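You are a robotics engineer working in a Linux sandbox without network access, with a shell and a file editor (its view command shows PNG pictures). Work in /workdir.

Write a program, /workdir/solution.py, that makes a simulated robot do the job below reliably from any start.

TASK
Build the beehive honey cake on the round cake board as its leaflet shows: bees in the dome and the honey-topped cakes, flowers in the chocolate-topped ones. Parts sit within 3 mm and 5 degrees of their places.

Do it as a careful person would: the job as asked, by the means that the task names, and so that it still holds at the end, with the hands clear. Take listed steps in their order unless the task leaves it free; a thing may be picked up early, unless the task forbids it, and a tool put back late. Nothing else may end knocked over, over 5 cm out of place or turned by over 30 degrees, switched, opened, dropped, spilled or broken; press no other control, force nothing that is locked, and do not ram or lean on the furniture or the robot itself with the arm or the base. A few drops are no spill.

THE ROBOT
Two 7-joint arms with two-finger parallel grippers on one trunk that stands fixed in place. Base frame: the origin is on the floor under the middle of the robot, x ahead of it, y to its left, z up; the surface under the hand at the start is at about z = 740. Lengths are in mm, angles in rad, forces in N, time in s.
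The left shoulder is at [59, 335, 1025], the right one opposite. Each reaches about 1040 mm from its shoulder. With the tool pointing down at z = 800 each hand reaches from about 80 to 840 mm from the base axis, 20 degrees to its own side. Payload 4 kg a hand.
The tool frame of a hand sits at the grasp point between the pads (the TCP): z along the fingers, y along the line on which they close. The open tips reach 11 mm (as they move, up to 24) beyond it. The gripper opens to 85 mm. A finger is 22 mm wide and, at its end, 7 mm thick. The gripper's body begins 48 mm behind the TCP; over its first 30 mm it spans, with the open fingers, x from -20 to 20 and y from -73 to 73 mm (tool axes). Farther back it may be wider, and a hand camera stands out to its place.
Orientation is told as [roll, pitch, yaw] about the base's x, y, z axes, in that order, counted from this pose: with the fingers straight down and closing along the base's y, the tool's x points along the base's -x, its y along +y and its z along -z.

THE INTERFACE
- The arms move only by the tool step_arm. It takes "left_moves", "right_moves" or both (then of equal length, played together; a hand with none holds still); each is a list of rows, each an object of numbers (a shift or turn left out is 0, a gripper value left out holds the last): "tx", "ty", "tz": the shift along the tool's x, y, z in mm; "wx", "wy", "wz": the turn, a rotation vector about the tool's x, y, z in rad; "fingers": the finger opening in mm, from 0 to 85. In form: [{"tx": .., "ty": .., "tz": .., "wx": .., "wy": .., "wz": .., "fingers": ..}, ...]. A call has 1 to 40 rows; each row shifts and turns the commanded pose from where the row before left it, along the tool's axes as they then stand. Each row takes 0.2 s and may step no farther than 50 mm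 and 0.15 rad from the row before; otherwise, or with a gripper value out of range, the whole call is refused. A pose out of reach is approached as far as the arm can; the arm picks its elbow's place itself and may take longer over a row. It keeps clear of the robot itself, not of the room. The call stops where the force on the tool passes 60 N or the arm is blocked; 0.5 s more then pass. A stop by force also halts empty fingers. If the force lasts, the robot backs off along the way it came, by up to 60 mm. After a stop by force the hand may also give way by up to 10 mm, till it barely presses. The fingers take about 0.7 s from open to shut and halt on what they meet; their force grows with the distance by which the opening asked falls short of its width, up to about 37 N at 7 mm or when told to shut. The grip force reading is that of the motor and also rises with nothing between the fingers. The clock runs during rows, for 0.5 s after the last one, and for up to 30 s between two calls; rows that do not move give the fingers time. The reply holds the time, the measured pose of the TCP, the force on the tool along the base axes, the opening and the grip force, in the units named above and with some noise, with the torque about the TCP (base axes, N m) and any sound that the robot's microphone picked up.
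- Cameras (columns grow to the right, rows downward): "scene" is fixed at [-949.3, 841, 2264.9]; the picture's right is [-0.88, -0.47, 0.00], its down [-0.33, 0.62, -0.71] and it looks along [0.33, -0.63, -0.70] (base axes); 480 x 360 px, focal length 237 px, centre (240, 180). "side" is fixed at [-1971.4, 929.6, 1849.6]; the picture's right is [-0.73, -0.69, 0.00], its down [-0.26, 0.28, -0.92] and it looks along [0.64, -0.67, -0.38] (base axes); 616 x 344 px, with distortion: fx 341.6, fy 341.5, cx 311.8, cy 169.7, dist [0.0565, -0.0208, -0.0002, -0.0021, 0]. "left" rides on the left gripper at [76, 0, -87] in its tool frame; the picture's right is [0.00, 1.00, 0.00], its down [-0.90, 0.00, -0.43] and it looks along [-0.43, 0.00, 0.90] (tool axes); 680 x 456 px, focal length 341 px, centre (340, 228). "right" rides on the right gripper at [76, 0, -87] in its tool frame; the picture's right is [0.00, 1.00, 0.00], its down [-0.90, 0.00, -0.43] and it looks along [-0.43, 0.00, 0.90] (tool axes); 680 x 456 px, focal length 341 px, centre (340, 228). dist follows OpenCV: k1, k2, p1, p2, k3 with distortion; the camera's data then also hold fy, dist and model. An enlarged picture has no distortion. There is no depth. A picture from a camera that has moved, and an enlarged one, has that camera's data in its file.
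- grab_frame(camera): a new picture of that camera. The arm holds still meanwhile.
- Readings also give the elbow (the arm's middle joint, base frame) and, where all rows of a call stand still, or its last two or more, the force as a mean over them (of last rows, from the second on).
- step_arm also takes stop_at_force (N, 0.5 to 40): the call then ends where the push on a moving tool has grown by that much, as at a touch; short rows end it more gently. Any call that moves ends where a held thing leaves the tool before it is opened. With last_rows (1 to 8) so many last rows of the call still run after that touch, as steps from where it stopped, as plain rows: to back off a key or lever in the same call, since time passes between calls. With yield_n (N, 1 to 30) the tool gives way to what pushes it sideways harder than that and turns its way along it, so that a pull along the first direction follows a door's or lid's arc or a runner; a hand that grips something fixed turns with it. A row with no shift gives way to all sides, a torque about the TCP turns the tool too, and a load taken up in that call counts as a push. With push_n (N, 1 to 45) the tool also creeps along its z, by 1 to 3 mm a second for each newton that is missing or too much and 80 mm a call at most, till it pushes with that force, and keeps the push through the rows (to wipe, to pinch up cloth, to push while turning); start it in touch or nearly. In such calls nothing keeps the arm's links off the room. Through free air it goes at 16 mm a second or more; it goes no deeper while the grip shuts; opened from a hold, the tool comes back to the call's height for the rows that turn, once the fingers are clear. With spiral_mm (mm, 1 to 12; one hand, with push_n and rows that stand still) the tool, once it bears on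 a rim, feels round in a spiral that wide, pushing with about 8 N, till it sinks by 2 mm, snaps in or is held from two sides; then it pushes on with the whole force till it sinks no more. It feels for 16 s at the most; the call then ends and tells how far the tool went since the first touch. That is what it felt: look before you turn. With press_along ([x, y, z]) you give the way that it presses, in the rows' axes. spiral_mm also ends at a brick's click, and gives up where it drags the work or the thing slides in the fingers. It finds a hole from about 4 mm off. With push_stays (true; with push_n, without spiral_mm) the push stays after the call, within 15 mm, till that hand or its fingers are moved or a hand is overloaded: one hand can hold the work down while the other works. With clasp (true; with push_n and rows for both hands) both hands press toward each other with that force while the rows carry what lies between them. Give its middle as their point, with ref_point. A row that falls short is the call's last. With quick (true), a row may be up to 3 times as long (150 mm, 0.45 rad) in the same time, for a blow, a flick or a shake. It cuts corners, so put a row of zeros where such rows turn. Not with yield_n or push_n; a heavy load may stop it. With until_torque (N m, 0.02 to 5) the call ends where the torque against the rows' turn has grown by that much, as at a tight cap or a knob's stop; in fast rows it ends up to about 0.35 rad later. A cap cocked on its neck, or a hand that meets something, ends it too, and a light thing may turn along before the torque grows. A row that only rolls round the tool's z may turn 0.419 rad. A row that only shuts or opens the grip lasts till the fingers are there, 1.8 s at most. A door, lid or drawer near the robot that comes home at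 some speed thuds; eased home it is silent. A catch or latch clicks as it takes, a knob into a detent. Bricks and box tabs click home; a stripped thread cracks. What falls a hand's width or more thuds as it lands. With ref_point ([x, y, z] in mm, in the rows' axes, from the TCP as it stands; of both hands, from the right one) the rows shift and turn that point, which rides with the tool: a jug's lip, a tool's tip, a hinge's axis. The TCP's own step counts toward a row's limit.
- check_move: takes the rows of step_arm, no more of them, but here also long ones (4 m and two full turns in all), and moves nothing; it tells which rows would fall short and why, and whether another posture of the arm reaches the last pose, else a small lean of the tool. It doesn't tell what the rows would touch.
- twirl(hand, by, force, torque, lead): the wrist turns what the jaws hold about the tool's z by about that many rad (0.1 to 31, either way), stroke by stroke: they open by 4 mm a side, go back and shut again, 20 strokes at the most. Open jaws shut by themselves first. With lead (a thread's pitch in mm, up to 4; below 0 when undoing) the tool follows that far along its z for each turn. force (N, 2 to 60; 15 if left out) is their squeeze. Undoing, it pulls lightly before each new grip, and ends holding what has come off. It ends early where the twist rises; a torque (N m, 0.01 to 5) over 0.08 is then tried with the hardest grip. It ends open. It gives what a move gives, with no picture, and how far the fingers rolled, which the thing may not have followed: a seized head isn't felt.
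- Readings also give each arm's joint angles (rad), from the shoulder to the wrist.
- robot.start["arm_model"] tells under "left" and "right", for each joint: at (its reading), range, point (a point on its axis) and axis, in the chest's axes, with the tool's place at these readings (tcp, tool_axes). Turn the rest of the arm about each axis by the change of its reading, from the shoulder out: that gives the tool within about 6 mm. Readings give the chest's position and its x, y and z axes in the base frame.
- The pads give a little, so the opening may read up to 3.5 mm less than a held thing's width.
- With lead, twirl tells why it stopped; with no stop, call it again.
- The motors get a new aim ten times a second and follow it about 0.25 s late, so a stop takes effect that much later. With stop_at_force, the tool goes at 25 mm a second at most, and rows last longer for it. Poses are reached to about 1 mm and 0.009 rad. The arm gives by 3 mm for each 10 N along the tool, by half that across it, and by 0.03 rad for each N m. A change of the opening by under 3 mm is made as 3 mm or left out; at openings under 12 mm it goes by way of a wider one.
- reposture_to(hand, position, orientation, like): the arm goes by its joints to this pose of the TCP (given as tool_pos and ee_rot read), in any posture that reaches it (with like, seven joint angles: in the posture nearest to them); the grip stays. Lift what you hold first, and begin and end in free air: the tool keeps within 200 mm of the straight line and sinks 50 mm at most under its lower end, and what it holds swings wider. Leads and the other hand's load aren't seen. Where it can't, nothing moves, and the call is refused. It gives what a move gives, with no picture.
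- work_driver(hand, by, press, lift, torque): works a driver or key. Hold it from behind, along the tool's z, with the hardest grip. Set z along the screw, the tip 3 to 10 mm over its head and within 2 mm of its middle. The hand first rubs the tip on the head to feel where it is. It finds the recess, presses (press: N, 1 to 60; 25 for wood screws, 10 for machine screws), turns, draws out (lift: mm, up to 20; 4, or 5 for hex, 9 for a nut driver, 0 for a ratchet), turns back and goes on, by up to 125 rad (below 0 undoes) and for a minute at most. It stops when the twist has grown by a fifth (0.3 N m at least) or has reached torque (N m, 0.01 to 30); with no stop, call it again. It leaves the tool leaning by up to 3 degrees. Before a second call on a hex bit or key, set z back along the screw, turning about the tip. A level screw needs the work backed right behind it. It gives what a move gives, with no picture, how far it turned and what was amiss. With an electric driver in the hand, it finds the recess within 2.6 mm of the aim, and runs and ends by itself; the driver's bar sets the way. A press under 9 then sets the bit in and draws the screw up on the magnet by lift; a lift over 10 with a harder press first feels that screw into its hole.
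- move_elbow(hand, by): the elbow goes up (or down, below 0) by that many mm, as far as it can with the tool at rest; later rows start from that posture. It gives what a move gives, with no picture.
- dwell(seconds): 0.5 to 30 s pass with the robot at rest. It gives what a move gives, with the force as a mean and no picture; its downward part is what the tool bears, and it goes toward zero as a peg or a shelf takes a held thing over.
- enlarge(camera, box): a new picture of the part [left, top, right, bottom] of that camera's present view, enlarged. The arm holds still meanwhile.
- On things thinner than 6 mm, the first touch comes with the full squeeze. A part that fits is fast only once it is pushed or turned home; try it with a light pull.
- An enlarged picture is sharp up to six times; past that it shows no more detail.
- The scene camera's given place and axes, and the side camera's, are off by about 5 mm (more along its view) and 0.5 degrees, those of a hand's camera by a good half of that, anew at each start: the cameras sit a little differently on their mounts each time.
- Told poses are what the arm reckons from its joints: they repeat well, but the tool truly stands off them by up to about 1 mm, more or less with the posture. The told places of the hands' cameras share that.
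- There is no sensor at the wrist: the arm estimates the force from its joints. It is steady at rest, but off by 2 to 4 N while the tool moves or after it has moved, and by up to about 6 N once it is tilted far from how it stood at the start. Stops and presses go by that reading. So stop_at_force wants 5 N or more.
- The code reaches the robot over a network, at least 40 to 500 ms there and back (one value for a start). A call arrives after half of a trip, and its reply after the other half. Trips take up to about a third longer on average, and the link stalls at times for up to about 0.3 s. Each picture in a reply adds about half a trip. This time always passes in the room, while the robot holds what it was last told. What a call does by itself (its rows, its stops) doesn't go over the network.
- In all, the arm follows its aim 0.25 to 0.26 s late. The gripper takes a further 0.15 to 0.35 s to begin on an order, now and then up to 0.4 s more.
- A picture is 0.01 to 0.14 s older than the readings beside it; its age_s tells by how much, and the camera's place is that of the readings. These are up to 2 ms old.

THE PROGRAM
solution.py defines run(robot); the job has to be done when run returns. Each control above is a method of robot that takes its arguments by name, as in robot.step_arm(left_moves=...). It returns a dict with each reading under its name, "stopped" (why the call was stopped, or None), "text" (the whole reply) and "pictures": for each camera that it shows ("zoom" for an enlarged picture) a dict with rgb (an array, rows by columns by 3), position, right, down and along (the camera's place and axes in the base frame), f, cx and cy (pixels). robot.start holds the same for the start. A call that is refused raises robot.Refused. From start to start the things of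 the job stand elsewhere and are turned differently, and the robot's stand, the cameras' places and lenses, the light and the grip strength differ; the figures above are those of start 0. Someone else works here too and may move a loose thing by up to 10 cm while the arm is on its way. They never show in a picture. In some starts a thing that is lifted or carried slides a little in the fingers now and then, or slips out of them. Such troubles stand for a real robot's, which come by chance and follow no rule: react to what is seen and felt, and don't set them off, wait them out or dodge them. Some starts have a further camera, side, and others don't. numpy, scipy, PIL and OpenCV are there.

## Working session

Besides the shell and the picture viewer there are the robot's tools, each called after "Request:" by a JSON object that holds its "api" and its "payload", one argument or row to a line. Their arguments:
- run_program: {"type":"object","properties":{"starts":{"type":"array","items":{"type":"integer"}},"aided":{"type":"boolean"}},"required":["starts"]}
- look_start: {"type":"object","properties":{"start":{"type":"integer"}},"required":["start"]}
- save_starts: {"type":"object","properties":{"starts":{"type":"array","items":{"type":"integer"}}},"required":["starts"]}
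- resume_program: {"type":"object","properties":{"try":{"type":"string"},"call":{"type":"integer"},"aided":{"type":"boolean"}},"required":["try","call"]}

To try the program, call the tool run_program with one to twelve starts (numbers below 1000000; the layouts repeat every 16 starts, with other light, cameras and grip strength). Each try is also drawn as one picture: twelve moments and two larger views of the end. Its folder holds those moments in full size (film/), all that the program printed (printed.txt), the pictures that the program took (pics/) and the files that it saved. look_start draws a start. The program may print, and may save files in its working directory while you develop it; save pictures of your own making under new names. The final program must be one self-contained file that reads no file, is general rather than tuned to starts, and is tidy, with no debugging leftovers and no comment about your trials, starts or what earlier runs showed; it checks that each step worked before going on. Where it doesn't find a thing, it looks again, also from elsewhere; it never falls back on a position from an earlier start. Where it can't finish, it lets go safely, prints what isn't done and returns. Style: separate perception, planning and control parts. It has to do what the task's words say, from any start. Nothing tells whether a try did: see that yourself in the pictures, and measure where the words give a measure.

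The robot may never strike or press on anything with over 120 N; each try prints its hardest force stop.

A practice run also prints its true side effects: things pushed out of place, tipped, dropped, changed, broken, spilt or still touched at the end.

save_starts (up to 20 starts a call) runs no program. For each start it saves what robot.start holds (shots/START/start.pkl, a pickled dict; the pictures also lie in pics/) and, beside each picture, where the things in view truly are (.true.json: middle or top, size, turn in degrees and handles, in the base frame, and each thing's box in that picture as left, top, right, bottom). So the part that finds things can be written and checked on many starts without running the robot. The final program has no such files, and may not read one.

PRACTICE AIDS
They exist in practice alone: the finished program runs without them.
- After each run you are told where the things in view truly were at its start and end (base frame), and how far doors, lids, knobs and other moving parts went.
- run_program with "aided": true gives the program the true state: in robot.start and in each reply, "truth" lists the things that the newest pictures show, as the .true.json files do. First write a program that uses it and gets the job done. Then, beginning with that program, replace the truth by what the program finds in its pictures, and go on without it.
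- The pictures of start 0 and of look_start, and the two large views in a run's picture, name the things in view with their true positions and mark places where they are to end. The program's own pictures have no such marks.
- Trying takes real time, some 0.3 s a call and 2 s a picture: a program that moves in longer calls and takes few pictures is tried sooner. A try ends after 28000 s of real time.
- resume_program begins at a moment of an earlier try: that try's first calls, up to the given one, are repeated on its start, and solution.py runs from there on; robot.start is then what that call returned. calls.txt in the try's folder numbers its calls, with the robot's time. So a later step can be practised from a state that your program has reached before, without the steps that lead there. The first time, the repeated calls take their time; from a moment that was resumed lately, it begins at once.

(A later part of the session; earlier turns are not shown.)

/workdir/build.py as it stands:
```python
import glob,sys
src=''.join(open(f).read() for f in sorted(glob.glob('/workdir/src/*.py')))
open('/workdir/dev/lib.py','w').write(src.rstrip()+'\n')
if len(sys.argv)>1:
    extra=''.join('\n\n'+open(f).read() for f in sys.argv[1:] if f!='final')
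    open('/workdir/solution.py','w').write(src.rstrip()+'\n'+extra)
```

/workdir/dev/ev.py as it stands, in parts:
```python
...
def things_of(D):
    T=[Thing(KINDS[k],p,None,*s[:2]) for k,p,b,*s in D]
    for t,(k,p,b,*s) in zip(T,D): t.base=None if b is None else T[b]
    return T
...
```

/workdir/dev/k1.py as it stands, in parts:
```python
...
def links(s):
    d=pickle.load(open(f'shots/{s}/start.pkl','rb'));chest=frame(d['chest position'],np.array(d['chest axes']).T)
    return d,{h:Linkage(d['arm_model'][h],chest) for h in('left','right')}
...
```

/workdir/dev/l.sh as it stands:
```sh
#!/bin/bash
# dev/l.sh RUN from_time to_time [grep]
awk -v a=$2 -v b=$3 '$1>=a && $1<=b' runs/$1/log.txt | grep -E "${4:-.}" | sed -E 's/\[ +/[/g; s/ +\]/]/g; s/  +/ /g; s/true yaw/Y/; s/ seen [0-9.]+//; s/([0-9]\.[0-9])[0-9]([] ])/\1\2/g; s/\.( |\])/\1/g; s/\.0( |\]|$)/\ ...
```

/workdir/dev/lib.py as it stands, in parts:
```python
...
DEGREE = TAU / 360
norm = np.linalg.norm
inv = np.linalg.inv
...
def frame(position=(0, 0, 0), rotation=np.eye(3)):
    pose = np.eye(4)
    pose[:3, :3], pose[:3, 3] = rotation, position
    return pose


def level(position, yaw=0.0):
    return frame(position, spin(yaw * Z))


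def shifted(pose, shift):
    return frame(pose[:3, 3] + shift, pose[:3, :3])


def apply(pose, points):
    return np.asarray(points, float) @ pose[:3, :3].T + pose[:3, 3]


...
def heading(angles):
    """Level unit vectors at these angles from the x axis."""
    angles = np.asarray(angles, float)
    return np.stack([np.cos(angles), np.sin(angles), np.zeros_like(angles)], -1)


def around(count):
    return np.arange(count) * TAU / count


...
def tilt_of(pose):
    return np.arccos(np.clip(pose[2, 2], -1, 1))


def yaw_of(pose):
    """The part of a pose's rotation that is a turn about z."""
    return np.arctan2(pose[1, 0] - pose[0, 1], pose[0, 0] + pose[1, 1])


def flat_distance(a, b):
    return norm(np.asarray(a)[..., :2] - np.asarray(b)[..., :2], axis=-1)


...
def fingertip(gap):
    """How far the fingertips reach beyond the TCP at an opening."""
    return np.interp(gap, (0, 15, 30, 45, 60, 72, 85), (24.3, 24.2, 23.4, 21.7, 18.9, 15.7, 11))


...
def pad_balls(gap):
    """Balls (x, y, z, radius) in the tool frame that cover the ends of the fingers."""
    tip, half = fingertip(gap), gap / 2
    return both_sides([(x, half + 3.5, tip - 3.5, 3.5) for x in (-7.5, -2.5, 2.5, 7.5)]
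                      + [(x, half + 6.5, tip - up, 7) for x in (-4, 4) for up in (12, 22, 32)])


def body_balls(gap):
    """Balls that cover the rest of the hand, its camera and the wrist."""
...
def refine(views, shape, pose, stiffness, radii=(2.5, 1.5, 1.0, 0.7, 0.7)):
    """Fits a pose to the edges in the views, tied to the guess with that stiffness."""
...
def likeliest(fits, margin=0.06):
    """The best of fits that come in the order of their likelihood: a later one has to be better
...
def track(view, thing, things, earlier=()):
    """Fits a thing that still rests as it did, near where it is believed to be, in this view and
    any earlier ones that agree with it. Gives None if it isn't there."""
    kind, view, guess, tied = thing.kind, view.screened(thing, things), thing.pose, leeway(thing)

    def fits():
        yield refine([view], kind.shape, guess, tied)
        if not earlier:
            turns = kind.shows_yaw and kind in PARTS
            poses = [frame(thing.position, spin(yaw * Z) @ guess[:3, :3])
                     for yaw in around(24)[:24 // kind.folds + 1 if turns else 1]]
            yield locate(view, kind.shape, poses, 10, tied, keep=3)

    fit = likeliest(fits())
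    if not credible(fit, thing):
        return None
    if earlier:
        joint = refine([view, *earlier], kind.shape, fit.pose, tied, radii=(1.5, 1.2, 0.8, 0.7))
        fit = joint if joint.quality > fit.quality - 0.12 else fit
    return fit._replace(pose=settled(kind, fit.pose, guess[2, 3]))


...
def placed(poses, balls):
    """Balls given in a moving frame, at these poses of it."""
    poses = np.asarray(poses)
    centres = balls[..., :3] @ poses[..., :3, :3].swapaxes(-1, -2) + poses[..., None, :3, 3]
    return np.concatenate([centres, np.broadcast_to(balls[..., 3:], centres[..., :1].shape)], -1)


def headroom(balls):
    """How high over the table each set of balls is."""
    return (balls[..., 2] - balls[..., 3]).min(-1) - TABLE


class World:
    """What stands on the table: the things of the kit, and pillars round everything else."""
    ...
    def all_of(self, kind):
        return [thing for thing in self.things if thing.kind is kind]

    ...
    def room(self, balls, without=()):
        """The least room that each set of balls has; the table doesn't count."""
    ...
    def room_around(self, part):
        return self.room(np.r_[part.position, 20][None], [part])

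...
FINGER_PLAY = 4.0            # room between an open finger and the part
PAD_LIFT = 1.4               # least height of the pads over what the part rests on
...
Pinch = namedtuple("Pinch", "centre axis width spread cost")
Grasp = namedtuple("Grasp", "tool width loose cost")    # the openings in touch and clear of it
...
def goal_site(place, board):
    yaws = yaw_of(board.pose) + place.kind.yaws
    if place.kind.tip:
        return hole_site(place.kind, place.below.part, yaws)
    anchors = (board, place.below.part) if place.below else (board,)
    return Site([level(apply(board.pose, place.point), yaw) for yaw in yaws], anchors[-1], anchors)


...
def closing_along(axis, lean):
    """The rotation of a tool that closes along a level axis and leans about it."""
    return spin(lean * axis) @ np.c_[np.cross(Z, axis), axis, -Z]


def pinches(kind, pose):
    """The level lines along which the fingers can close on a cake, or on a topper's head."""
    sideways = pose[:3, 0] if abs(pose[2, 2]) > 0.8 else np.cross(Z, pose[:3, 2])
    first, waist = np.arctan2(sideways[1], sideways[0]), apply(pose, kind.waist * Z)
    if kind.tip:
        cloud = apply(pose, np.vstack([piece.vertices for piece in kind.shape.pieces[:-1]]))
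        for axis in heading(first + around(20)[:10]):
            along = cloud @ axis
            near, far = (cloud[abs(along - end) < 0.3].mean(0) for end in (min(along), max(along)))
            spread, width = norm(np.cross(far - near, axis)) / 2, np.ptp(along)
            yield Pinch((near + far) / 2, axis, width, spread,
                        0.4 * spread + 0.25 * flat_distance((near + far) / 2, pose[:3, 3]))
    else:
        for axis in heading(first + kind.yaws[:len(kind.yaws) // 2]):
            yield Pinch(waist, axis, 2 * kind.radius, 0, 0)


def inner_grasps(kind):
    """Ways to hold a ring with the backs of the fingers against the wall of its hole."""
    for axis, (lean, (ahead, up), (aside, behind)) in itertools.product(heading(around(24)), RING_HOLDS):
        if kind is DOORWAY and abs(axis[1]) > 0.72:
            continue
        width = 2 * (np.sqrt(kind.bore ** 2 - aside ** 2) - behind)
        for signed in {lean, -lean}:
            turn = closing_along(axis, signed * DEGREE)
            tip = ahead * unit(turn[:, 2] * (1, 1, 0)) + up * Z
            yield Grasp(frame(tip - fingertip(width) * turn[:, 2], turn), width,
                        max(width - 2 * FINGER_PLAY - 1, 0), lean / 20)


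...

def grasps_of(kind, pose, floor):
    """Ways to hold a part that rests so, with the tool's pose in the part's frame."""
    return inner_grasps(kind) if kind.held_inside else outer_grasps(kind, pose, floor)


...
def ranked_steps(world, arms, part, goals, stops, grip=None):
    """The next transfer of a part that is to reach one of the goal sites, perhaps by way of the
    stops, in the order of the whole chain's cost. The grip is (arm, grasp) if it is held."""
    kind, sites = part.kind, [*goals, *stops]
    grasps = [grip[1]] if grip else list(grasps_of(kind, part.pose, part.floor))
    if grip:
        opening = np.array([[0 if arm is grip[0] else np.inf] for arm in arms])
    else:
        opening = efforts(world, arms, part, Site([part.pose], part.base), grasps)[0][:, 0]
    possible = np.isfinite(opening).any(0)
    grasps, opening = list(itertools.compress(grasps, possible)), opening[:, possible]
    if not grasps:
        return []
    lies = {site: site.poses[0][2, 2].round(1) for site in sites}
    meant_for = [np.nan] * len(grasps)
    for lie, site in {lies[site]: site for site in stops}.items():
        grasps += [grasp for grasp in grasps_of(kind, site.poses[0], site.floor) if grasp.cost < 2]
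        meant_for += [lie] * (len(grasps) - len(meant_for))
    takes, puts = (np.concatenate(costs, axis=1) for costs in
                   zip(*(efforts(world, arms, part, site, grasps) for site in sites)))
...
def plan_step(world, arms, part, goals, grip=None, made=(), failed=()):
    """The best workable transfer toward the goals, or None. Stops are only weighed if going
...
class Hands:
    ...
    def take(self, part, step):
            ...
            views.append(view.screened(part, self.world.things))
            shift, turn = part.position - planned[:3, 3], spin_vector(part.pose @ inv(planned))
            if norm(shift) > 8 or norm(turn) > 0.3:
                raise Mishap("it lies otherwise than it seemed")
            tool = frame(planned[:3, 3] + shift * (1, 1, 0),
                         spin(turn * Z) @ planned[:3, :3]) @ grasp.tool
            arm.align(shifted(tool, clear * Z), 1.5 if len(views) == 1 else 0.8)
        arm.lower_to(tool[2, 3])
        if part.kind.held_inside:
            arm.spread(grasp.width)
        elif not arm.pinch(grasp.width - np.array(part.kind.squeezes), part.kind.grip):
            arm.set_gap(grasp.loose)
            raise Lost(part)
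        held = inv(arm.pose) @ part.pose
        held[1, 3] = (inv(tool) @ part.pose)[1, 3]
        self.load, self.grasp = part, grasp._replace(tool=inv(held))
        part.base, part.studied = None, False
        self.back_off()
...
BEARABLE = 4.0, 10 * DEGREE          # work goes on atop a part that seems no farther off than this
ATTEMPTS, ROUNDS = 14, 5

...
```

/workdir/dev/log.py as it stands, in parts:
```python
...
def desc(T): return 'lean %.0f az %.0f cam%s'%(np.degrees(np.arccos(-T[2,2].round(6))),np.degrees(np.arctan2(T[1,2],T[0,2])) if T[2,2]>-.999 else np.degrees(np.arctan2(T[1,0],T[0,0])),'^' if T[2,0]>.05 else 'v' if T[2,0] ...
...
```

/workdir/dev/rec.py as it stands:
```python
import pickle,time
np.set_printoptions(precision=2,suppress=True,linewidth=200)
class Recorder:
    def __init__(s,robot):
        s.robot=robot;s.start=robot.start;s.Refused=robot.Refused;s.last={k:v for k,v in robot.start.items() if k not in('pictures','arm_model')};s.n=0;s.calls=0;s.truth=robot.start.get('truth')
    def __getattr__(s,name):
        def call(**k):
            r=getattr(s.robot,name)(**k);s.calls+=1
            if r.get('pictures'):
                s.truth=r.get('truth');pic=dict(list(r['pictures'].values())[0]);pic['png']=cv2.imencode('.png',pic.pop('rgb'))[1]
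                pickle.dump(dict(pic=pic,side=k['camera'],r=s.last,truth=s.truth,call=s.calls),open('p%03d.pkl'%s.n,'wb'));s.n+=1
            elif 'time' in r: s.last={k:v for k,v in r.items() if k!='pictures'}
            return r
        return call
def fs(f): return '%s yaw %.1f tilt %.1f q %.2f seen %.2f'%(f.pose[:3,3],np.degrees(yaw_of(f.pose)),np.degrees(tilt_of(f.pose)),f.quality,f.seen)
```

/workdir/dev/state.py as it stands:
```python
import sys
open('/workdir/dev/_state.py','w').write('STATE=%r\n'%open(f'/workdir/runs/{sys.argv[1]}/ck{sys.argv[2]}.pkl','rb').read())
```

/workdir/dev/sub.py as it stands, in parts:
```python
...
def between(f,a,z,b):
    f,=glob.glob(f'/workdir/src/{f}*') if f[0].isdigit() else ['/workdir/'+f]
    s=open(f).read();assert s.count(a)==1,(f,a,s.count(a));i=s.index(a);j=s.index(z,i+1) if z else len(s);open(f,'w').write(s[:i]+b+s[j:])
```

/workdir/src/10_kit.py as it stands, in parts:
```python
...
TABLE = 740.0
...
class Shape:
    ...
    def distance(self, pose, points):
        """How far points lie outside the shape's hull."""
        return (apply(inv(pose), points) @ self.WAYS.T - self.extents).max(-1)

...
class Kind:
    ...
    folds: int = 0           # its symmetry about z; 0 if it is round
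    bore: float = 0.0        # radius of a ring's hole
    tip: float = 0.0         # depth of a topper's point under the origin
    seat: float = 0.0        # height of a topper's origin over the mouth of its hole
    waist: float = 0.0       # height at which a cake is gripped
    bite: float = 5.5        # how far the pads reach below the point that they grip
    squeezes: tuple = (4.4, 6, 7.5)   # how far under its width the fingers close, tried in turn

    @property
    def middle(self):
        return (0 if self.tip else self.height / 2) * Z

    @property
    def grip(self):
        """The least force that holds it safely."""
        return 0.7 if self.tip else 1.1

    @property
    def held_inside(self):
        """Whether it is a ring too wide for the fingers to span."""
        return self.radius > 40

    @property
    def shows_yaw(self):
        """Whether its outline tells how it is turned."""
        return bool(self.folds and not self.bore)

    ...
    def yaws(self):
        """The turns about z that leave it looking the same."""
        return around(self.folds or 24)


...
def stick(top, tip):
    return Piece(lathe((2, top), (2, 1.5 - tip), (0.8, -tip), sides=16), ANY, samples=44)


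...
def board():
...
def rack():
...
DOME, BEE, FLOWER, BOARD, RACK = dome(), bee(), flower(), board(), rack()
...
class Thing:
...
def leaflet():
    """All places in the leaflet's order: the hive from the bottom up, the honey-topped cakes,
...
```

```bash
cd /workdir && export OMP_NUM_THREADS=1 && cp -r src bak/src_e && python3 - <<'E'
from dev.sub import *
sub('27','''        joint = refine([view, *earlier], kind.shape, fit.pose, tied, radii=(1.5, 1.2, 0.8, 0.7))
        fit = joint if joint.quality > fit.quality - 0.12 else fit
''','''        joint = (refine([view, *earlier], kind.shape, pose, tied, (1.5, 1.2, 0.8, 0.7))
                 for pose in (guess, fit.pose))
        fit = likeliest([likeliest(joint, 0), fit], 0.12)
''')
between('34','def pinches(kind, pose):','def inner_grasps','''def pinch_on(cloud, axis, origin):
    """Where fingers that close along a level axis meet a cloud of points round an origin."""
    along = cloud @ axis
    near, far = (cloud[abs(along - end) < 0.3].mean(0) for end in (along.min(), along.max()))
    centre, spread = (near + far) / 2, norm(np.cross(far - near, axis)) / 2
    return Pinch(centre, axis, np.ptp(along), spread,
                 0.4 * spread + 0.25 * flat_distance(centre, origin))


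def pinches(kind, pose):
    """The level lines along which the fingers can close on a cake, or on a topper's head."""
    sideways = pose[:3, 0] if abs(pose[2, 2]) > 0.8 else np.cross(Z, pose[:3, 2])
    first = np.arctan2(sideways[1], sideways[0])
    if kind.tip:
        head = apply(pose, np.vstack([piece.vertices for piece in kind.shape.pieces[:-1]]))
        return [pinch_on(head, axis, pose[:3, 3]) for axis in heading(first + around(20)[:10])]
    return [Pinch(apply(pose, kind.waist * Z), axis, 2 * kind.radius, 0, 0)
            for axis in heading(first + kind.yaws[:len(kind.yaws) // 2])]


''')
sub('34','''def grasps_of(kind, pose, floor):''','''def makeshift_grasps(topper):
    """Holds from straight above on a topper that lies against something. The pads close on
    whatever comes between them, be that only one end of it, or the point of its stick."""
    rim, origin = topper.footprint, topper.position
    rim = rim[rim[:, 2] > topper.floor + PAD_LIFT]
    for axis, offset in itertools.product(heading(around(40)), np.arange(-15, 16, 1.5)):
        turn = closing_along(axis, 0)
        beside = abs((rim - origin) @ turn[:, 0] - offset) - 11
        if beside.min() < -3:
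            least, most = (pinch_on(rim[beside < play], axis, origin) for play in (-1, 1))
            if (most.width - least.width < 0.9 and least.spread < 0.23 * least.width
                    and least.width > 10 and least.centre[2] > origin[2] - 2.5):
                point = origin + turn @ (offset, (most.centre - origin) @ axis, 0)
                point[2] = max(topper.floor + PAD_LIFT, origin[2] - 8) + fingertip(most.width)
                yield Grasp(inv(topper.pose) @ frame(point, turn), most.width,
                            most.width + 2 * FINGER_PLAY, least.cost + 2.5)


def grasps_of(kind, pose, floor):''')
sub('34','''    grasps = [grip[1]] if grip else list(grasps_of(kind, part.pose, part.floor))
    if grip:
        opening = np.array([[0 if arm is grip[0] else np.inf] for arm in arms])
    else:
''','''    if grip:
        grasps, opening = [grip[1]], np.array([[0 if arm is grip[0] else np.inf] for arm in arms])
    else:
        grasps = list(grasps_of(kind, part.pose, part.floor))
        if kind.tip and tilt_of(part.pose) > 1 and world.room_around(part) < 5:
            grasps += makeshift_grasps(part)
''')
sub('10','''    @property
    def top(self):
''','''    @property
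    def footprint(self):
        """Points close together all round each of its pieces, as seen from above."""
        clouds = [apply(self.pose, piece.vertices) for piece in self.kind.shape.pieces]
        loops = [cloud[cv2.convexHull(np.float32(cloud[:, :2]), returnPoints=False).ravel()]
                 for cloud in clouds]
        return np.vstack([np.vstack(np.linspace(loop, np.roll(loop, 1, 0), 24)) for loop in loops])

    @property
    def top(self):
''')
sub('32','''        return self.room(np.r_[part.position, 20][None], [part])''','''        return self.room(np.r_[part.position, 20][None], [part, part.base])''')
E
python3 build.py; cat > dev/p6.py <<'E'
# toppers lying against the rack or the board: is there a grasp with room?
from dev.ev import *
from dev.p1 import FA,links,desc
S=pickle.load(open('runs/029_start35/ck449.pkl','rb'));W=World();W.things=things_of(S['things']);d,L=links(0);arms=[FA(h,L[h]) for h in L]
W.things=[t for t in W.things if not t.kind.tip or t.base];rack,board=W.all_of(RACK)[0],W.all_of(BOARD)[0]
rng=np.random.default_rng(0)
for kind in (BEE,FLOWER):
  for wall in ('rack','board','comb'):
    out=[]
    for yaw in around(18):
        lie=[r for r in kind.rests if r[2,2]<.8][0 if rng.random()<.5 else 16]
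        if wall=='rack': n=-X;p=rack.position-80*X;w=rack
        else: n=heading(yaw_of(board.pose)+(-60 if wall=='comb' else -90)*DEGREE);p=board.position+180*n;w=board
        pose=level((*p[:2],TABLE),yaw+rng.uniform(0,.3))@lie
        while w.kind.shape.distance(w.pose,apply(pose,kind.shape.cloud)).min()>.5: pose=shifted(pose,-.3*n)
        t=Thing(kind,pose);W.things.append(t);r=[]
        for G in (list(grasps_of(kind,pose,TABLE)),list(makeshift_grasps(t))):
            r.append(max(min(W.room(placed(pose@g.tool,pad_balls(g.loose)),[t]),W.room(placed(pose@g.tool,body_balls(g.loose)),[t])-2,headroom(placed(pose@g.tool,body_balls(g.loose)))-2) for g in G))
        out.append('%.0f/%.1f'%tuple(r));W.things.remove(t)
    print(kind.name,wall,len(G),*out)
E
time python3 -m dev.p6
```

```text
sugar bee rack 526 8/15.8 -1/13.7 14/23.6 18/22.1 20/22.9 18/22.6 21/24.4 14/16.4 -0/6.5 -1/8.3 4/7.0 0/13.5 6/10.4 6/9.8 4/8.9 -2/9.8 11/16.4 1/14.0
sugar bee board 544 1/13.9 10/15.3 10/20.9 16/22.3 8/10.9 7/11.7 -1/16.5 14/15.9 4/8.2 -2/11.4 13/13.8 14/17.4 20/24.9 22/23.1 17/22.6 10/20.4 11/19.4 6/14.4
sugar bee comb 536 12/14.7 9/15.0 10/14.7 11/18.5 14/22.2 20/22.1 6/10.5 21/21.4 -4/15.3 3/7.8 -1/11.6 -9/16.1 18/19.7 5/11.8 19/24.3 5/8.5 13/23.5 11/17.3
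sugar flower rack 208 -2/6.8 2/8.0 2/1.0 -4/-6.4 -7/4.9 -10/10.1 5/9.0 14/18.5 22/23.4 24/25.5 19/21.2 6/11.9 -7/12.2 -10/-8.2 -4/-6.5 -1/-1.6 1/5.5 2/9.2
sugar flower board 198 0/7.2 -0/3.9 -3/-0.8 -6/-5.2 -11/-8.0 -6/-1.5 -1/12.5 13/15.0 21/25.0 22/23.5 18/19.5 3/7.7 -7/12.0 -9/-9.9 -8/-9.2 1/0.9 2/7.2 3/5.8
sugar flower comb 224 1/6.3 2/8.7 1/8.2 -1/1.5 -3/-2.1 -8/-8.7 -9/7.0 -2/0.1 16/16.2 20/20.8 24/26.0 20/21.9 12/12.5 4/10.8 -10/-5.6 -9/-9.4 -4/-1.6 -1/2.4
real	1m57.628s
user	1m52.564s
sys	0m3.416s
```

```bash
cd /workdir && export OMP_NUM_THREADS=1 && python3 - <<'E'
from dev.sub import *
between('34','def makeshift_grasps(topper):','def grasps_of','''def makeshift_grasps(topper):
    """Holds from straight above on a topper that lies against something. The pads close on
    whatever comes between them, be that only one end of it, or the point of its stick."""
    rim, origin = topper.footprint, topper.position
    rim = rim[rim[:, 2] > topper.floor + PAD_LIFT]
    for axis, offset in itertools.product(heading(around(40)), np.arange(-15, 16, 1.5)):
        turn = closing_along(axis, 0)
        beside = abs((rim - origin) @ turn[:, 0] - offset) - 11
        if beside.min() > -3:
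            continue
        pinch = pinch_on(rim[beside < 1], axis, origin)
        sure = pinch_on(rim[beside < -1] * (1, 1, 0), axis, origin)
        if (sure.width > max(10, pinch.width - 0.9, 4.3 * sure.spread)
                and pinch.centre[2] > topper.floor + 4.5):
            point = origin + turn @ (offset, (pinch.centre - origin) @ axis, 0)
            point[2] = max(topper.floor + PAD_LIFT, origin[2] - 8) + fingertip(pinch.width)
            yield Grasp(inv(topper.pose) @ frame(point, turn), pinch.width,
                        pinch.width + 2 * FINGER_PLAY, 2 * pinch.cost + 2.5)


''')
E
python3 build.py; sed -i 's/for kind in (BEE,FLOWER)/for kind in (FLOWER,)/' dev/p6.py; time python3 -m dev.p6; cat > dev/p7.py <<'E'
from dev.p4 import *
P=leaflet()
for pl,i in zip(P,S['parts']): pl.part=None if i is None else W.things[i]
pl=[pl for pl in P if pl.kind is part.kind and not (pl.part and pl.part.in_hole)][0]
t0=time.time();st=plan_step(W,arms,part,[goal_site(pl,W.all_of(BOARD)[0])]);T=part.pose@st.grasp.tool
print(time.time()-t0,st.cost,st.grasp.width,st.grasp.cost,desc(T),W.room(placed(T,pad_balls(st.grasp.loose)),[part]),'part in tool',inv(st.grasp.tool).round(2))
E
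python3 -m dev.p7 029_start35 449 513 -301; python3 -m dev.p7 029_start38 383 555 39
```

```text
sugar flower rack 278 2/5.0 0/7.7 -2/9.2 -5/7.4 -9/14.3 -10/15.8 -1/12.3 14/18.5 21/23.9 23/25.5 20/22.7 5/14.0 -6/13.1 -7/10.8 -4/7.3 -1/8.9 -1/5.6 1/8.9
sugar flower board 282 0/7.2 1/7.1 1/12.9 -4/8.7 -11/10.0 -7/11.7 10/15.6 14/18.6 21/24.3 25/26.9 16/22.7 13/19.2 -4/12.9 -10/7.6 -6/14.1 -1/13.8 0/10.5 3/5.5
sugar flower comb 332 -1/6.4 2/8.7 1/6.9 2/8.7 -3/9.7 -7/10.8 -9/11.5 2/12.2 15/21.2 20/23.1 24/25.0 17/22.2 9/17.3 -5/11.9 -8/11.2 -6/10.9 -4/16.1 -0/8.0
2.884732961654663 15.657026244817462 20.248217984052815 7.416568939220069 lean  0 az    9 cam- 9.177320224278322 part in tool [[-0.86  0.13 -0.49 12.  ]
 [-0.49  0.03  0.87 -1.92]
 [ 0.12  0.99  0.04 18.32]
 [ 0.    0.    0.    1.  ]]
4.567383050918579 19.030569156904257 17.383577544548075 7.337671830312181 lean  0 az   81 cam- 3.978695866002056 part in tool [[ 0.99 -0.12  0.04 15.  ]
 [-0.04  0.01  1.   -2.12]
 [-0.12 -0.99  0.01 19.51]
 [ 0.    0.    0.    1.  ]]
real	0m52.955s
user	0m48.945s
sys	0m2.620s
```

```bash
cd /workdir && python3 dev/state.py 029_start35 449 && python3 build.py dev/rec.py dev/_state.py dev/log.py
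```

```text
(no output)
```

Request:
{"api": "resume_program", "payload": {
  "try": "029_start35",
  "call": 449,
  "aided": true
}}

```text
start 35: the program ran to its end; ended at 1124 s after 229 calls; force stops 0; side effects: none; picture: runs/030_start35/film.png
truly, at the start (base frame, mm): round cake board middle [655.0, 0.0, 753.0], turned -90.0 degrees; doorway cake layer middle [427.0, 326.0, 748.0], turned -157.0 degrees; widest plain cake layer middle [740.0, 211.0, 748.0], turned -88.0 degrees; wide cake layer middle [621.0, 393.0, 748.0], turned -91.0 degrees; medium cake layer middle [593.0, 249.0, 748.0], turned -103.0 degrees; narrow cake layer middle [770.0, -184.0, 748.0], turned -84.0 degrees; solid cake layer middle [724.0, -401.0, 748.0], turned 123.0 degrees; glazed cake dome middle [782.0, -301.0, 751.0], turned -10.0 degrees; honey-topped comb cake middle [362.0, -307.0, 756.0], turned 141.0 degrees; chocolate-topped comb cake middle [680.0, -176.0, 756.0], turned -63.0 degrees; honey-topped comb cake middle [885.0, -325.0, 756.0], turned 142.0 degrees; chocolate-topped comb cake middle [372.0, -412.0, 756.0], turned -9.0 degrees; honey-topped comb cake middle [714.0, -311.0, 756.0], turned -94.0 degrees; chocolate-topped comb cake middle [398.0, -219.0, 756.0], turned -30.0 degrees; sugar bee middle [479.0, 46.0, 747.0], turned -78.0 degrees; sugar flower middle [465.0, -16.0, 756.0], turned -18.0 degrees
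truly, at the end (base frame, mm): round cake board middle [655.0, 0.0, 753.0], turned -90.0 degrees; doorway cake layer middle [655.0, 0.0, 768.0], turned -90.0 degrees; widest plain cake layer middle [655.0, 0.0, 784.0], turned -104.0 degrees; wide cake layer middle [655.0, 0.0, 800.0], turned -122.0 degrees; medium cake layer middle [655.0, 0.0, 816.0], turned -119.0 degrees; narrow cake layer middle [655.0, -1.0, 832.0], turned -84.0 degrees; solid cake layer middle [654.0, 0.0, 848.0], turned 108.0 degrees; honey-topped comb cake middle [655.0, -92.0, 776.0], turned -150.0 degrees; chocolate-topped comb cake middle [655.0, 91.0, 776.0], turned -150.0 degrees; honey-topped comb cake middle [734.0, 45.0, 776.0], turned -30.0 degrees; chocolate-topped comb cake middle [734.0, -46.0, 776.0], turned -90.0 degrees; honey-topped comb cake middle [577.0, 46.0, 776.0], turned 90.0 degrees; chocolate-topped comb cake middle [577.0, -46.0, 776.0], turned -90.0 degrees; sugar flower middle [577.0, -46.0, 790.0], turned -162.0 degrees; star die middle [355.0, -628.0, 763.0], turned -90.0 degrees; flower die middle [435.0, -628.0, 763.0], turned -90.0 degrees
sugar bee: the sugar bee isn't where it was
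sugar bee: the sugar bee isn't where it was
```

```bash
cd /workdir; dev/l.sh 030_start35 0 1000 | cut -c1-150 | head -75; dev/l.sh 030_start35 0 2000 INSPECT;  python3 dev/state.py 029_start38 383 && python3 build.py dev/rec.py dev/_state.py dev/log.py
```

```text
 773 c2 PLAN sugar bee [513 -301 747] 2s right cost 15.7 w20.2 lean 0 az 9 cam- > table lean 0 az 31 cam-
 779 c4 p2 sugar bee [514.6 -300.6 747] yaw 171.8 tilt 89.1 q 0.9 d [1.4 0 0] ERR [-138.1 -202.4 -44.1] Y -90 tilt 1 foot 774
 781 c6 p3 sugar bee [514.1 -300.6 747] yaw 171.3 tilt 89.2 q 0.8 d [-0.5 0 0] ERR [-138.6 -202.4 -44.1] Y -90 tilt 1 foot 774
 784 c7 lowered off [0.3 -0.8 -0] F [-0.3 -1.3 1.6] gap 28.8 grip 0
 785 c8 gap asked 20.1 is 19.5 force 0.1
 787 c9 gap asked 19.8 is 19.5 force 0.1
 789 c10 gap asked 19.5 is 19.5 force 0.1
 790 c11 gap asked 19.2 is 18.9 force 0
 792 c12 gap asked 18.9 is 19.2 force 0.1
 794 c13 gap asked 18.6 is 18.3 force 0.5
 796 c14 gap asked 18.3 is 18.3 force 0.9
 802 c17 p4 held None NONE ERR [-195.4 158.3 6.3] Y -90 tilt 1 foot 774
 804 c18 gap asked 28.2 is 27.9 force 0.1
 804 c18 MISHAP the sugar bee isn't where it was
 818 c28 FILL 16 sugar bee False
 888 c93 detect p40 6s ('missing', [])
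 888 c93 PLAN sugar bee [513 -302 747] 3s right cost 16.7 w21.6 lean 0 az 27 cam- > table lean 0 az 49 cam-
 907 c96 p42 sugar bee [514.4 -301.7 747] yaw -179.1 tilt 88.5 q 0.9 d [1.6 -0 0] ERR [0.7 -0.2 -0.2] Y 169 tilt 90 foot 738
 909 c98 p43 sugar bee [514.1 -301.9 747] yaw -179.4 tilt 88.6 q 0.9 d [-0.3 -0.2 0] ERR [0.4 -0.5 -0.2] Y 169 tilt 90 foot 738
 914 c101 lowered off [-0.1 -0.1 -0.3] F [-1.2 -1.2 0.2] gap 30.1 grip 0.2
 915 c102 gap asked 21.5 is 22 force 0
 917 c103 gap asked 21.2 is 20.8 force 0.1
 918 c104 gap asked 20.9 is 20.8 force 0.1
 920 c105 gap asked 20.6 is 20.8 force 0.1
 922 c106 gap asked 20.3 is 20.8 force 0
 924 c107 gap asked 20 is 20.1 force 0.1
 925 c108 gap asked 19.7 is 20.1 force 0.1
 927 c109 gap asked 19.4 is 20.1 force 0
 929 c110 gap asked 19.1 is 18.9 force 0
 930 c111 gap asked 18.8 is 18.9 force 0
 932 c112 gap asked 18.5 is 18.9 force 0
 934 c113 gap asked 29.6 is 30.1 force 0.1
 934 c113 MISHAP the sugar bee isn't where it was
 942 c118 p44 sugar bee [513.8 -302.6 747] yaw -166.6 tilt 89.9 q 0.9 d [-0.3 -0.7 0] ERR [-0.3 -0.1 -0] Y -179 tilt 90 foot 738
 942 c118 STUDY p44 0s sugar bee [514 -302 747] [513.8 -302.5 747] yaw -166.9 tilt 90.3 q 0.9 ERR [-0.3 0.1 0] Y -179 tilt 90 foot 738
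 942 c118 PLAN sugar bee [514 -303 747] 3s right cost 16 w18.4 lean 0 az 18 cam- > table lean 0 az 18 cam-
 950 c120 p46 sugar bee [514.5 -302.5 747] yaw -166.5 tilt 88.6 q 0.9 d [0.6 0 0] ERR [0.3 0.1 -0.2] Y -179 tilt 90 foot 738
 952 c122 p47 sugar bee [514 -302.6 747] yaw -166.9 tilt 89.2 q 0.9 d [-0.5 -0.1 0] ERR [-0.2 -0 -0.1] Y -179 tilt 90 foot 738
 954 c123 lowered off [0.6 -0.2 -0] F [-0.6 -2.2 -0.2] gap 26.7 grip 0.2
 956 c124 gap asked 18.3 is 18.9 force 0
 957 c125 gap asked 18 is 17.7 force 0.1
 959 c126 gap asked 17.7 is 17.7 force 0.3
 961 c127 gap asked 17.4 is 17.7 force 0.2
 962 c128 gap asked 17.1 is 17.7 force 2.2
 969 c131 p48 held q 0.9 d [0.9 0.3 -0.2] turn [0.2 0.2 -1.4] ERR [1.1 0.1 -0.1] Y -178 tilt 91 foot 787
 970 c133 p49 held q 0.9 d [0.1 0 -0.2] turn [-0 0.2 -0.1] ERR [0.8 -0.4 0.2] Y -179 tilt 91 foot 759
 973 c134 lowered off [-0.5 0.2 0.4] F [0.2 0.7 2] gap 17.7 grip 2.7
 974 c135 gap asked 26.4 is 26 force 0.1
 976 c137 p50 sugar bee [458.9 60 747] yaw -165.4 tilt 89.2 q 0.9 d [-1.1 0 0] ERR [0.7 -0.4 -0] Y -178 tilt 90 foot 738
 976 c137 PLAN sugar bee [459 60 747] 1s right cost 4.4 w22.4 lean 42 az 93 camv > goal lean 47 az -12 cam^
 982 c139 p51 sugar bee [458.8 59.6 747] yaw -167.6 tilt 90.4 q 0.9 d [-0.1 -0.3 0] ERR [0.7 -0.7 0.1] Y -178 tilt 90 foot 738
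 984 c141 p52 sugar bee [458.9 59 747] yaw -167.6 tilt 90.4 q 0.9 d [0 -0.7 0] ERR [0.7 -1.4 0.1] Y -178 tilt 90 foot 738
 986 c142 lowered off [0.3 0.7 -0.2] F [-2.6 -1.7 3.3] gap 30.1 grip 0.1
 988 c143 gap asked 22.3 is 22.9 force 3
 995 c146 p53 held q 0.9 d [0.3 0.1 0.3] turn [0.1 -0.8 0.2] ERR [-0.2 0.2 1.6] Y -91 tilt 1 foot 837
 995 c146 p53 honey-top [576.1 45.8 762.3] yaw -151.1 tilt 0 q 0.8 d [-0.4 -0.3 0] ERR [-0.8 -0.2 2.3] Y 90 tilt 0 foot 760
 997 c148 p54 held q 0.8 d [-0.2 0 0.3] turn [-0.2 -0.3 -0.1] ERR [0.4 -0.5 0.6] Y -91 tilt 1 foot 797
 997 c148 p54 honey-top [575.9 46 762.3] yaw -150.7 tilt 0 q 0.7 d [-0.2 0.2 0] ERR [-1 0 2.3] Y 90 tilt 0 foot 760
1000 c150 lowered off [-0.1 -0.3 0.3] F [-1.1 -0.5 0.9] gap 22.9 grip 2.2
1117 c227 INSPECT 0.3/0 0.3/0 0.1/0 0.5/0 0.8/0 0.7/0 1.4/0 0.8/0.1 1.0/0.1 2.4/0 0.5/0 0.4/0.1 0.3/0.4 0.4/0.9 0.4/1.1 0.4/0.6 0.2/0.5 0.6/0.2 0.4/0.3 0.3/0.5
```

```bash
cd /workdir && export OMP_NUM_THREADS=1 && dev/l.sh 029_start35 0 2000 'honey-top \[57' | cut -c1-150; grep -h INSPECT runs/02[79]*/log.txt | cut -c1-200; python3 -m dev.ev 030_start35 3 3 4 43 44 47 48
```

```text
 430 c271 p104 honey-top [576.6 45.1 760] yaw -150.1 tilt 0 q 0.9 d [-0.1 0.1 0] ERR [-0.4 0.2 0] Y 90 tilt 0 foot 760
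 664 c387 p137 honey-top [576.6 45.2 760] yaw -148.8 tilt 0 q 0.8 d [0.1 -0.4 0] ERR [-0.4 0.2 0] Y 90 tilt 0 foot 760
 666 c389 p138 honey-top [576.7 45.2 760] yaw -150 tilt 0 q 0.9 d [0.1 0 0] ERR [-0.3 0.3 0] Y 90 tilt 0 foot 760
 738 c426 p147 honey-top [576.5 46.1 760] yaw -149.2 tilt 0 q 0.9 d [-0.2 0.9 0] ERR [-0.5 0.2 0] Y 90 tilt 0 foot 760
 740 c428 p148 honey-top [576.5 46.1 762.3] yaw -149.4 tilt 0 q 0.8 d [-0 0 2.3] ERR [-0.5 0.2 2.3] Y 90 tilt 0 foot 760
1140 c585 INSPECT 0.6/0.6 0.5/0.0 0.4/0.0 0.2/0.0 0.2/0.0 0.6/0.0 1.3/0.0 0.4/0.0 0.3/0.3 1.4/0.3 0.9/0.3 0.5/0.1 0.6/0.1 0.1/2.1 0.1/1.2 0.1/1.3 0.0/2.0 0.6/0.3 0.6/0.6 0.4/0.3
1063 c578 INSPECT 0.5/0.7 0.9/0.0 0.2/0.0 0.2/0.0 0.3/0.0 0.5/0.0 0.4/0.0 0.1/0.4 0.5/0.3 0.3/0.1 1.2/0.7 0.7/0.2 0.4/0.1 0.2/1.0 0.2/1.1 0.2/1.6 0.2/0.7 0.2/0.9 0.7/0.3 0.3/0.2
1142 c577 INSPECT 0.4/3.1 0.4/0.0 0.5/0.0 0.7/0.0 0.7/0.0 0.1/0.0 0.3/0.0 0.5/0.4 0.2/0.5 0.4/0.3 0.7/0.6 0.8/0.2 0.2/0.5 0.3/1.0 0.3/1.7 0.4/0.6 0.2/0.9 0.5/0.3 0.6/0.4 0.3/0.5
1067 c597 INSPECT 0.4/1.1 0.4/0.0 0.5/0.0 0.5/0.0 0.3/0.0 0.4/0.0 0.7/0.0 0.6/0.5 0.5/0.1 0.7/0.0 0.5/0.5 1.0/2.0 1.0/0.4 0.2/1.1 0.1/1.1 0.1/1.3 0.2/1.1 0.3/0.1 0.1/0.1 0.6/0.1
 963 c574 INSPECT 0.5/1.1 0.4/0.0 0.5/0.0 0.6/0.0 0.6/0.0 0.3/0.0 0.7/0.0 0.6/0.5 0.4/0.4 1.0/0.1 0.8/0.5 0.9/0.3 0.7/0.1 0.4/0.5 0.1/1.9 0.1/0.5 0.2/1.1 0.8/1.5 0.3/0.3 0.1/0.3
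 924 c572 INSPECT 0.9/0.0 0.9/0.0 0.5/0.0 0.6/0.0 0.4/0.0 0.5/0.0 1.0/0.0 0.5/0.0 0.3/0.1 1.5/0.4 1.1/0.4 0.3/0.2 1.0/0.4 0.4/1.1 0.1/1.9 0.3/0.8 0.2/1.4 0.3/0.5 0.1/0.1 0.5/0.6
1072 c591 INSPECT 0.6/1.0 0.6/0.0 0.4/0.0 0.6/0.0 0.2/0.0 0.7/0.0 1.1/0.0 0.7/1.1 0.4/0.0 0.7/0.1 1.7/0.7 0.5/0.2 0.4/0.0 0.2/2.1 0.3/2.1 0.4/2.4 0.0/2.7 0.5/0.1 0.5/0.2 0.8/0.4
 947 c573 INSPECT 0.8/1.2 0.7/0.0 0.1/0.0 1.3/0.0 0.6/0.0 0.5/0.0 0.8/0.0 1.0/0.0 2.5/0.1 0.4/0.1 0.4/0.9 0.2/0.1 0.8/0.5 0.5/1.5 0.2/2.7 0.2/0.5 0.1/2.0 0.5/0.7 0.2/0.3 0.4/0.3
 980 c590 INSPECT 0.8/1.3 0.7/0.0 0.6/0.0 0.4/0.0 0.6/0.0 0.9/0.0 0.2/0.0 1.1/0.3 1.7/0.4 1.0/0.3 1.0/0.6 0.6/0.1 0.8/0.1 0.2/1.1 0.2/1.8 0.3/1.2 0.1/1.2 0.4/0.4 0.3/0.5 0.5/0.4
1016 c595 INSPECT 0.6/0.2 0.6/0.0 0.3/0.0 0.3/0.0 1.1/0.0 0.6/0.0 1.1/0.0 1.0/0.1 0.6/0.1 0.3/0.2 0.9/0.3 0.2/0.5 0.1/0.4 0.4/0.8 0.1/0.9 0.3/1.6 0.3/1.1 0.5/0.4 0.6/0.3 0.5/0.3
1140 c610 INSPECT 0.5/0.5 0.5/0.0 0.5/0.0 0.3/0.0 0.2/0.0 0.1/0.0 0.5/0.0 0.3/1.1 1.3/0.1 0.2/0.4 0.8/0.4 0.2/0.4 0.3/0.3 0.1/1.8 0.2/1.8 0.4/0.9 0.5/1.0 0.3/0.6 0.5/0.6 0.6/0.1
1036 c585 INSPECT 0.6/1.1 0.6/0.0 0.6/0.0 0.6/0.0 0.2/0.0 0.7/0.0 0.3/0.0 0.6/0.6 1.0/0.2 0.5/0.2 0.5/0.2 0.6/0.2 0.5/0.4 0.1/1.2 0.0/0.9 0.3/1.1 0.1/1.1 0.1/0.3 0.5/0.3 0.5/0.3
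```

View /workdir/view/a.png

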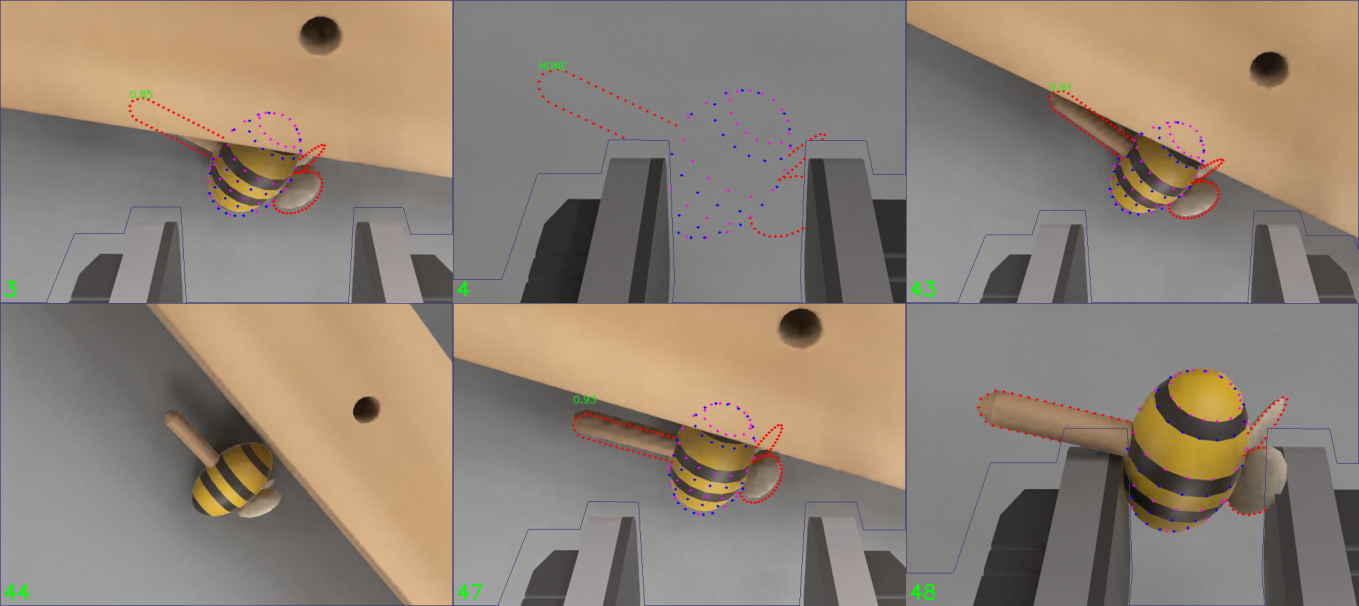

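```bash
cd /workdir && export OMP_NUM_THREADS=1 && grep -hE "(honey-top|chocolate) \[ *[0-9.-]+ +[0-9.-]+ +76[1-5]" runs/02[79]*/log.txt | cut -c1-130 | head -20; python3 - <<'E'
from dev.sub import *
sub('34','4.3 * sure.spread','9 * sure.spread')
sub('34','2 * pinch.cost + 2.5)','2.5 + 2 * pinch.cost + sure.spread)')
sub('27','''        fit = likeliest([likeliest(joint, 0), fit], 0.12)
''','''        fit = likeliest([likeliest(joint, 0), fit], 0.12)
        fit = fit._replace(pose=shifted(fit.pose, (guess - fit.pose)[2, 3] * Z))
''')
sub('44','''        if part.kind.held_inside:
            self.check_load''','''        if part.kind.held_inside or not arm.pinching:
            self.check_load''')
sub('50','ATTEMPTS, ROUNDS = 14, 5','ATTEMPTS, ROUNDS = 14, 7')
E
python3 build.py; sed -i 's/for kind in (FLOWER,)/for kind in (BEE,FLOWER)/' dev/p6.py; python3 -m dev.p6; python3 -m dev.p7 029_start35 449 513 -301; python3 -m dev.p7 029_start38 383 555 39;  python3 build.py dev/rec.py dev/_state.py dev/log.py
```

```text
 740 c428   p148 honey-top [576.51  46.19 762.34] yaw -149.4 tilt 0.0 q 0.85 seen 0.39 d [-0.   0.   2.3]  ERR [-0.5  0.2  2.3] tr
 596 c375   p135 honey-top [609.05   8.82 762.43] yaw 150.3 tilt 0.1 q 0.90 seen 0.40 d [-0.1 -0.2  2.4]  ERR [-2.  -0.2  2.4] tru
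 682 c424   p149 honey-top [609.32   8.38 762.43] yaw 150.8 tilt 0.0 q 0.97 seen 0.80 d [ 0.3 -0.4  0. ]  ERR [-1.7 -0.6  2.4] tru
 683 c426   p150 honey-top [609.3    8.32 762.43] yaw 150.9 tilt 0.0 q 0.89 seen 0.80 d [-0.  -0.1  0. ]  ERR [-1.7 -0.7  2.4] tru
 934 c561   p194 honey-top [610.67   8.5  762.43] yaw 150.9 tilt 0.0 q 1.00 seen 0.79 d [0.3 0.6 0. ]  ERR [-0.3 -0.5  2.4] true y
sugar bee rack 364 8/15.8 -1/13.7 14/23.6 18/22.1 20/22.9 18/22.6 21/24.4 14/16.4 -0/6.5 -1/8.3 4/7.0 0/7.2 6/10.4 6/9.8 4/8.9 -2/3.5 11/16.4 1/14.0
sugar bee board 392 1/13.9 10/15.3 10/20.9 16/22.3 8/10.9 7/11.7 -1/10.8 14/15.9 4/8.2 -2/11.4 13/13.8 14/17.4 20/24.9 22/23.1 17/22.6 10/20.4 11/19.4 6/14.4
sugar bee comb 376 12/14.7 9/15.0 10/14.7 11/18.5 14/22.2 20/22.1 6/10.5 21/21.4 -4/12.4 3/7.8 -1/11.6 -9/16.1 18/19.7 5/9.6 19/24.3 5/8.5 13/23.5 11/17.3
sugar flower rack 212 -2/6.8 2/8.0 2/1.0 -4/5.9 -7/10.4 -10/15.5 5/16.7 14/19.8 22/23.4 24/25.5 19/19.7 6/14.6 -7/12.2 -10/14.3 -4/7.3 -1/0.1 1/4.0 2/9.2
sugar flower board 194 0/7.2 -0/3.9 -3/2.7 -6/14.0 -11/10.3 -6/11.7 -1/12.5 13/18.0 21/25.0 22/23.5 18/23.1 3/15.0 -7/12.2 -9/7.6 -8/9.4 1/0.9 2/7.2 3/5.8
sugar flower comb 272 1/6.3 2/8.7 1/8.2 -1/10.4 -3/5.4 -8/3.9 -9/13.6 -2/12.6 16/16.5 20/24.3 24/26.0 20/25.4 12/17.9 4/13.0 -10/13.2 -9/5.8 -4/3.8 -1/9.2
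2.6417953968048096 16.948337304001143 20.248217984052815 8.707879998403747 lean  0 az    9 cam- 9.177320224278322 part in tool [[-0.86  0.13 -0.49 12.  ]
 [-0.49  0.03  0.87 -1.92]
 [ 0.12  0.99  0.04 18.32]
 [ 0.    0.    0.    1.  ]]
3.817220687866211 19.140575057122938 35.04479162796963 8.47515657402716 lean  0 az   72 cam- 7.51577920990232 part in tool [[ 0.97 -0.12  0.2  15.  ]
 [-0.19  0.03  0.98  5.95]
 [-0.12 -0.99  0.01 18.26]
 [ 0.    0.    0.    1.  ]]
```

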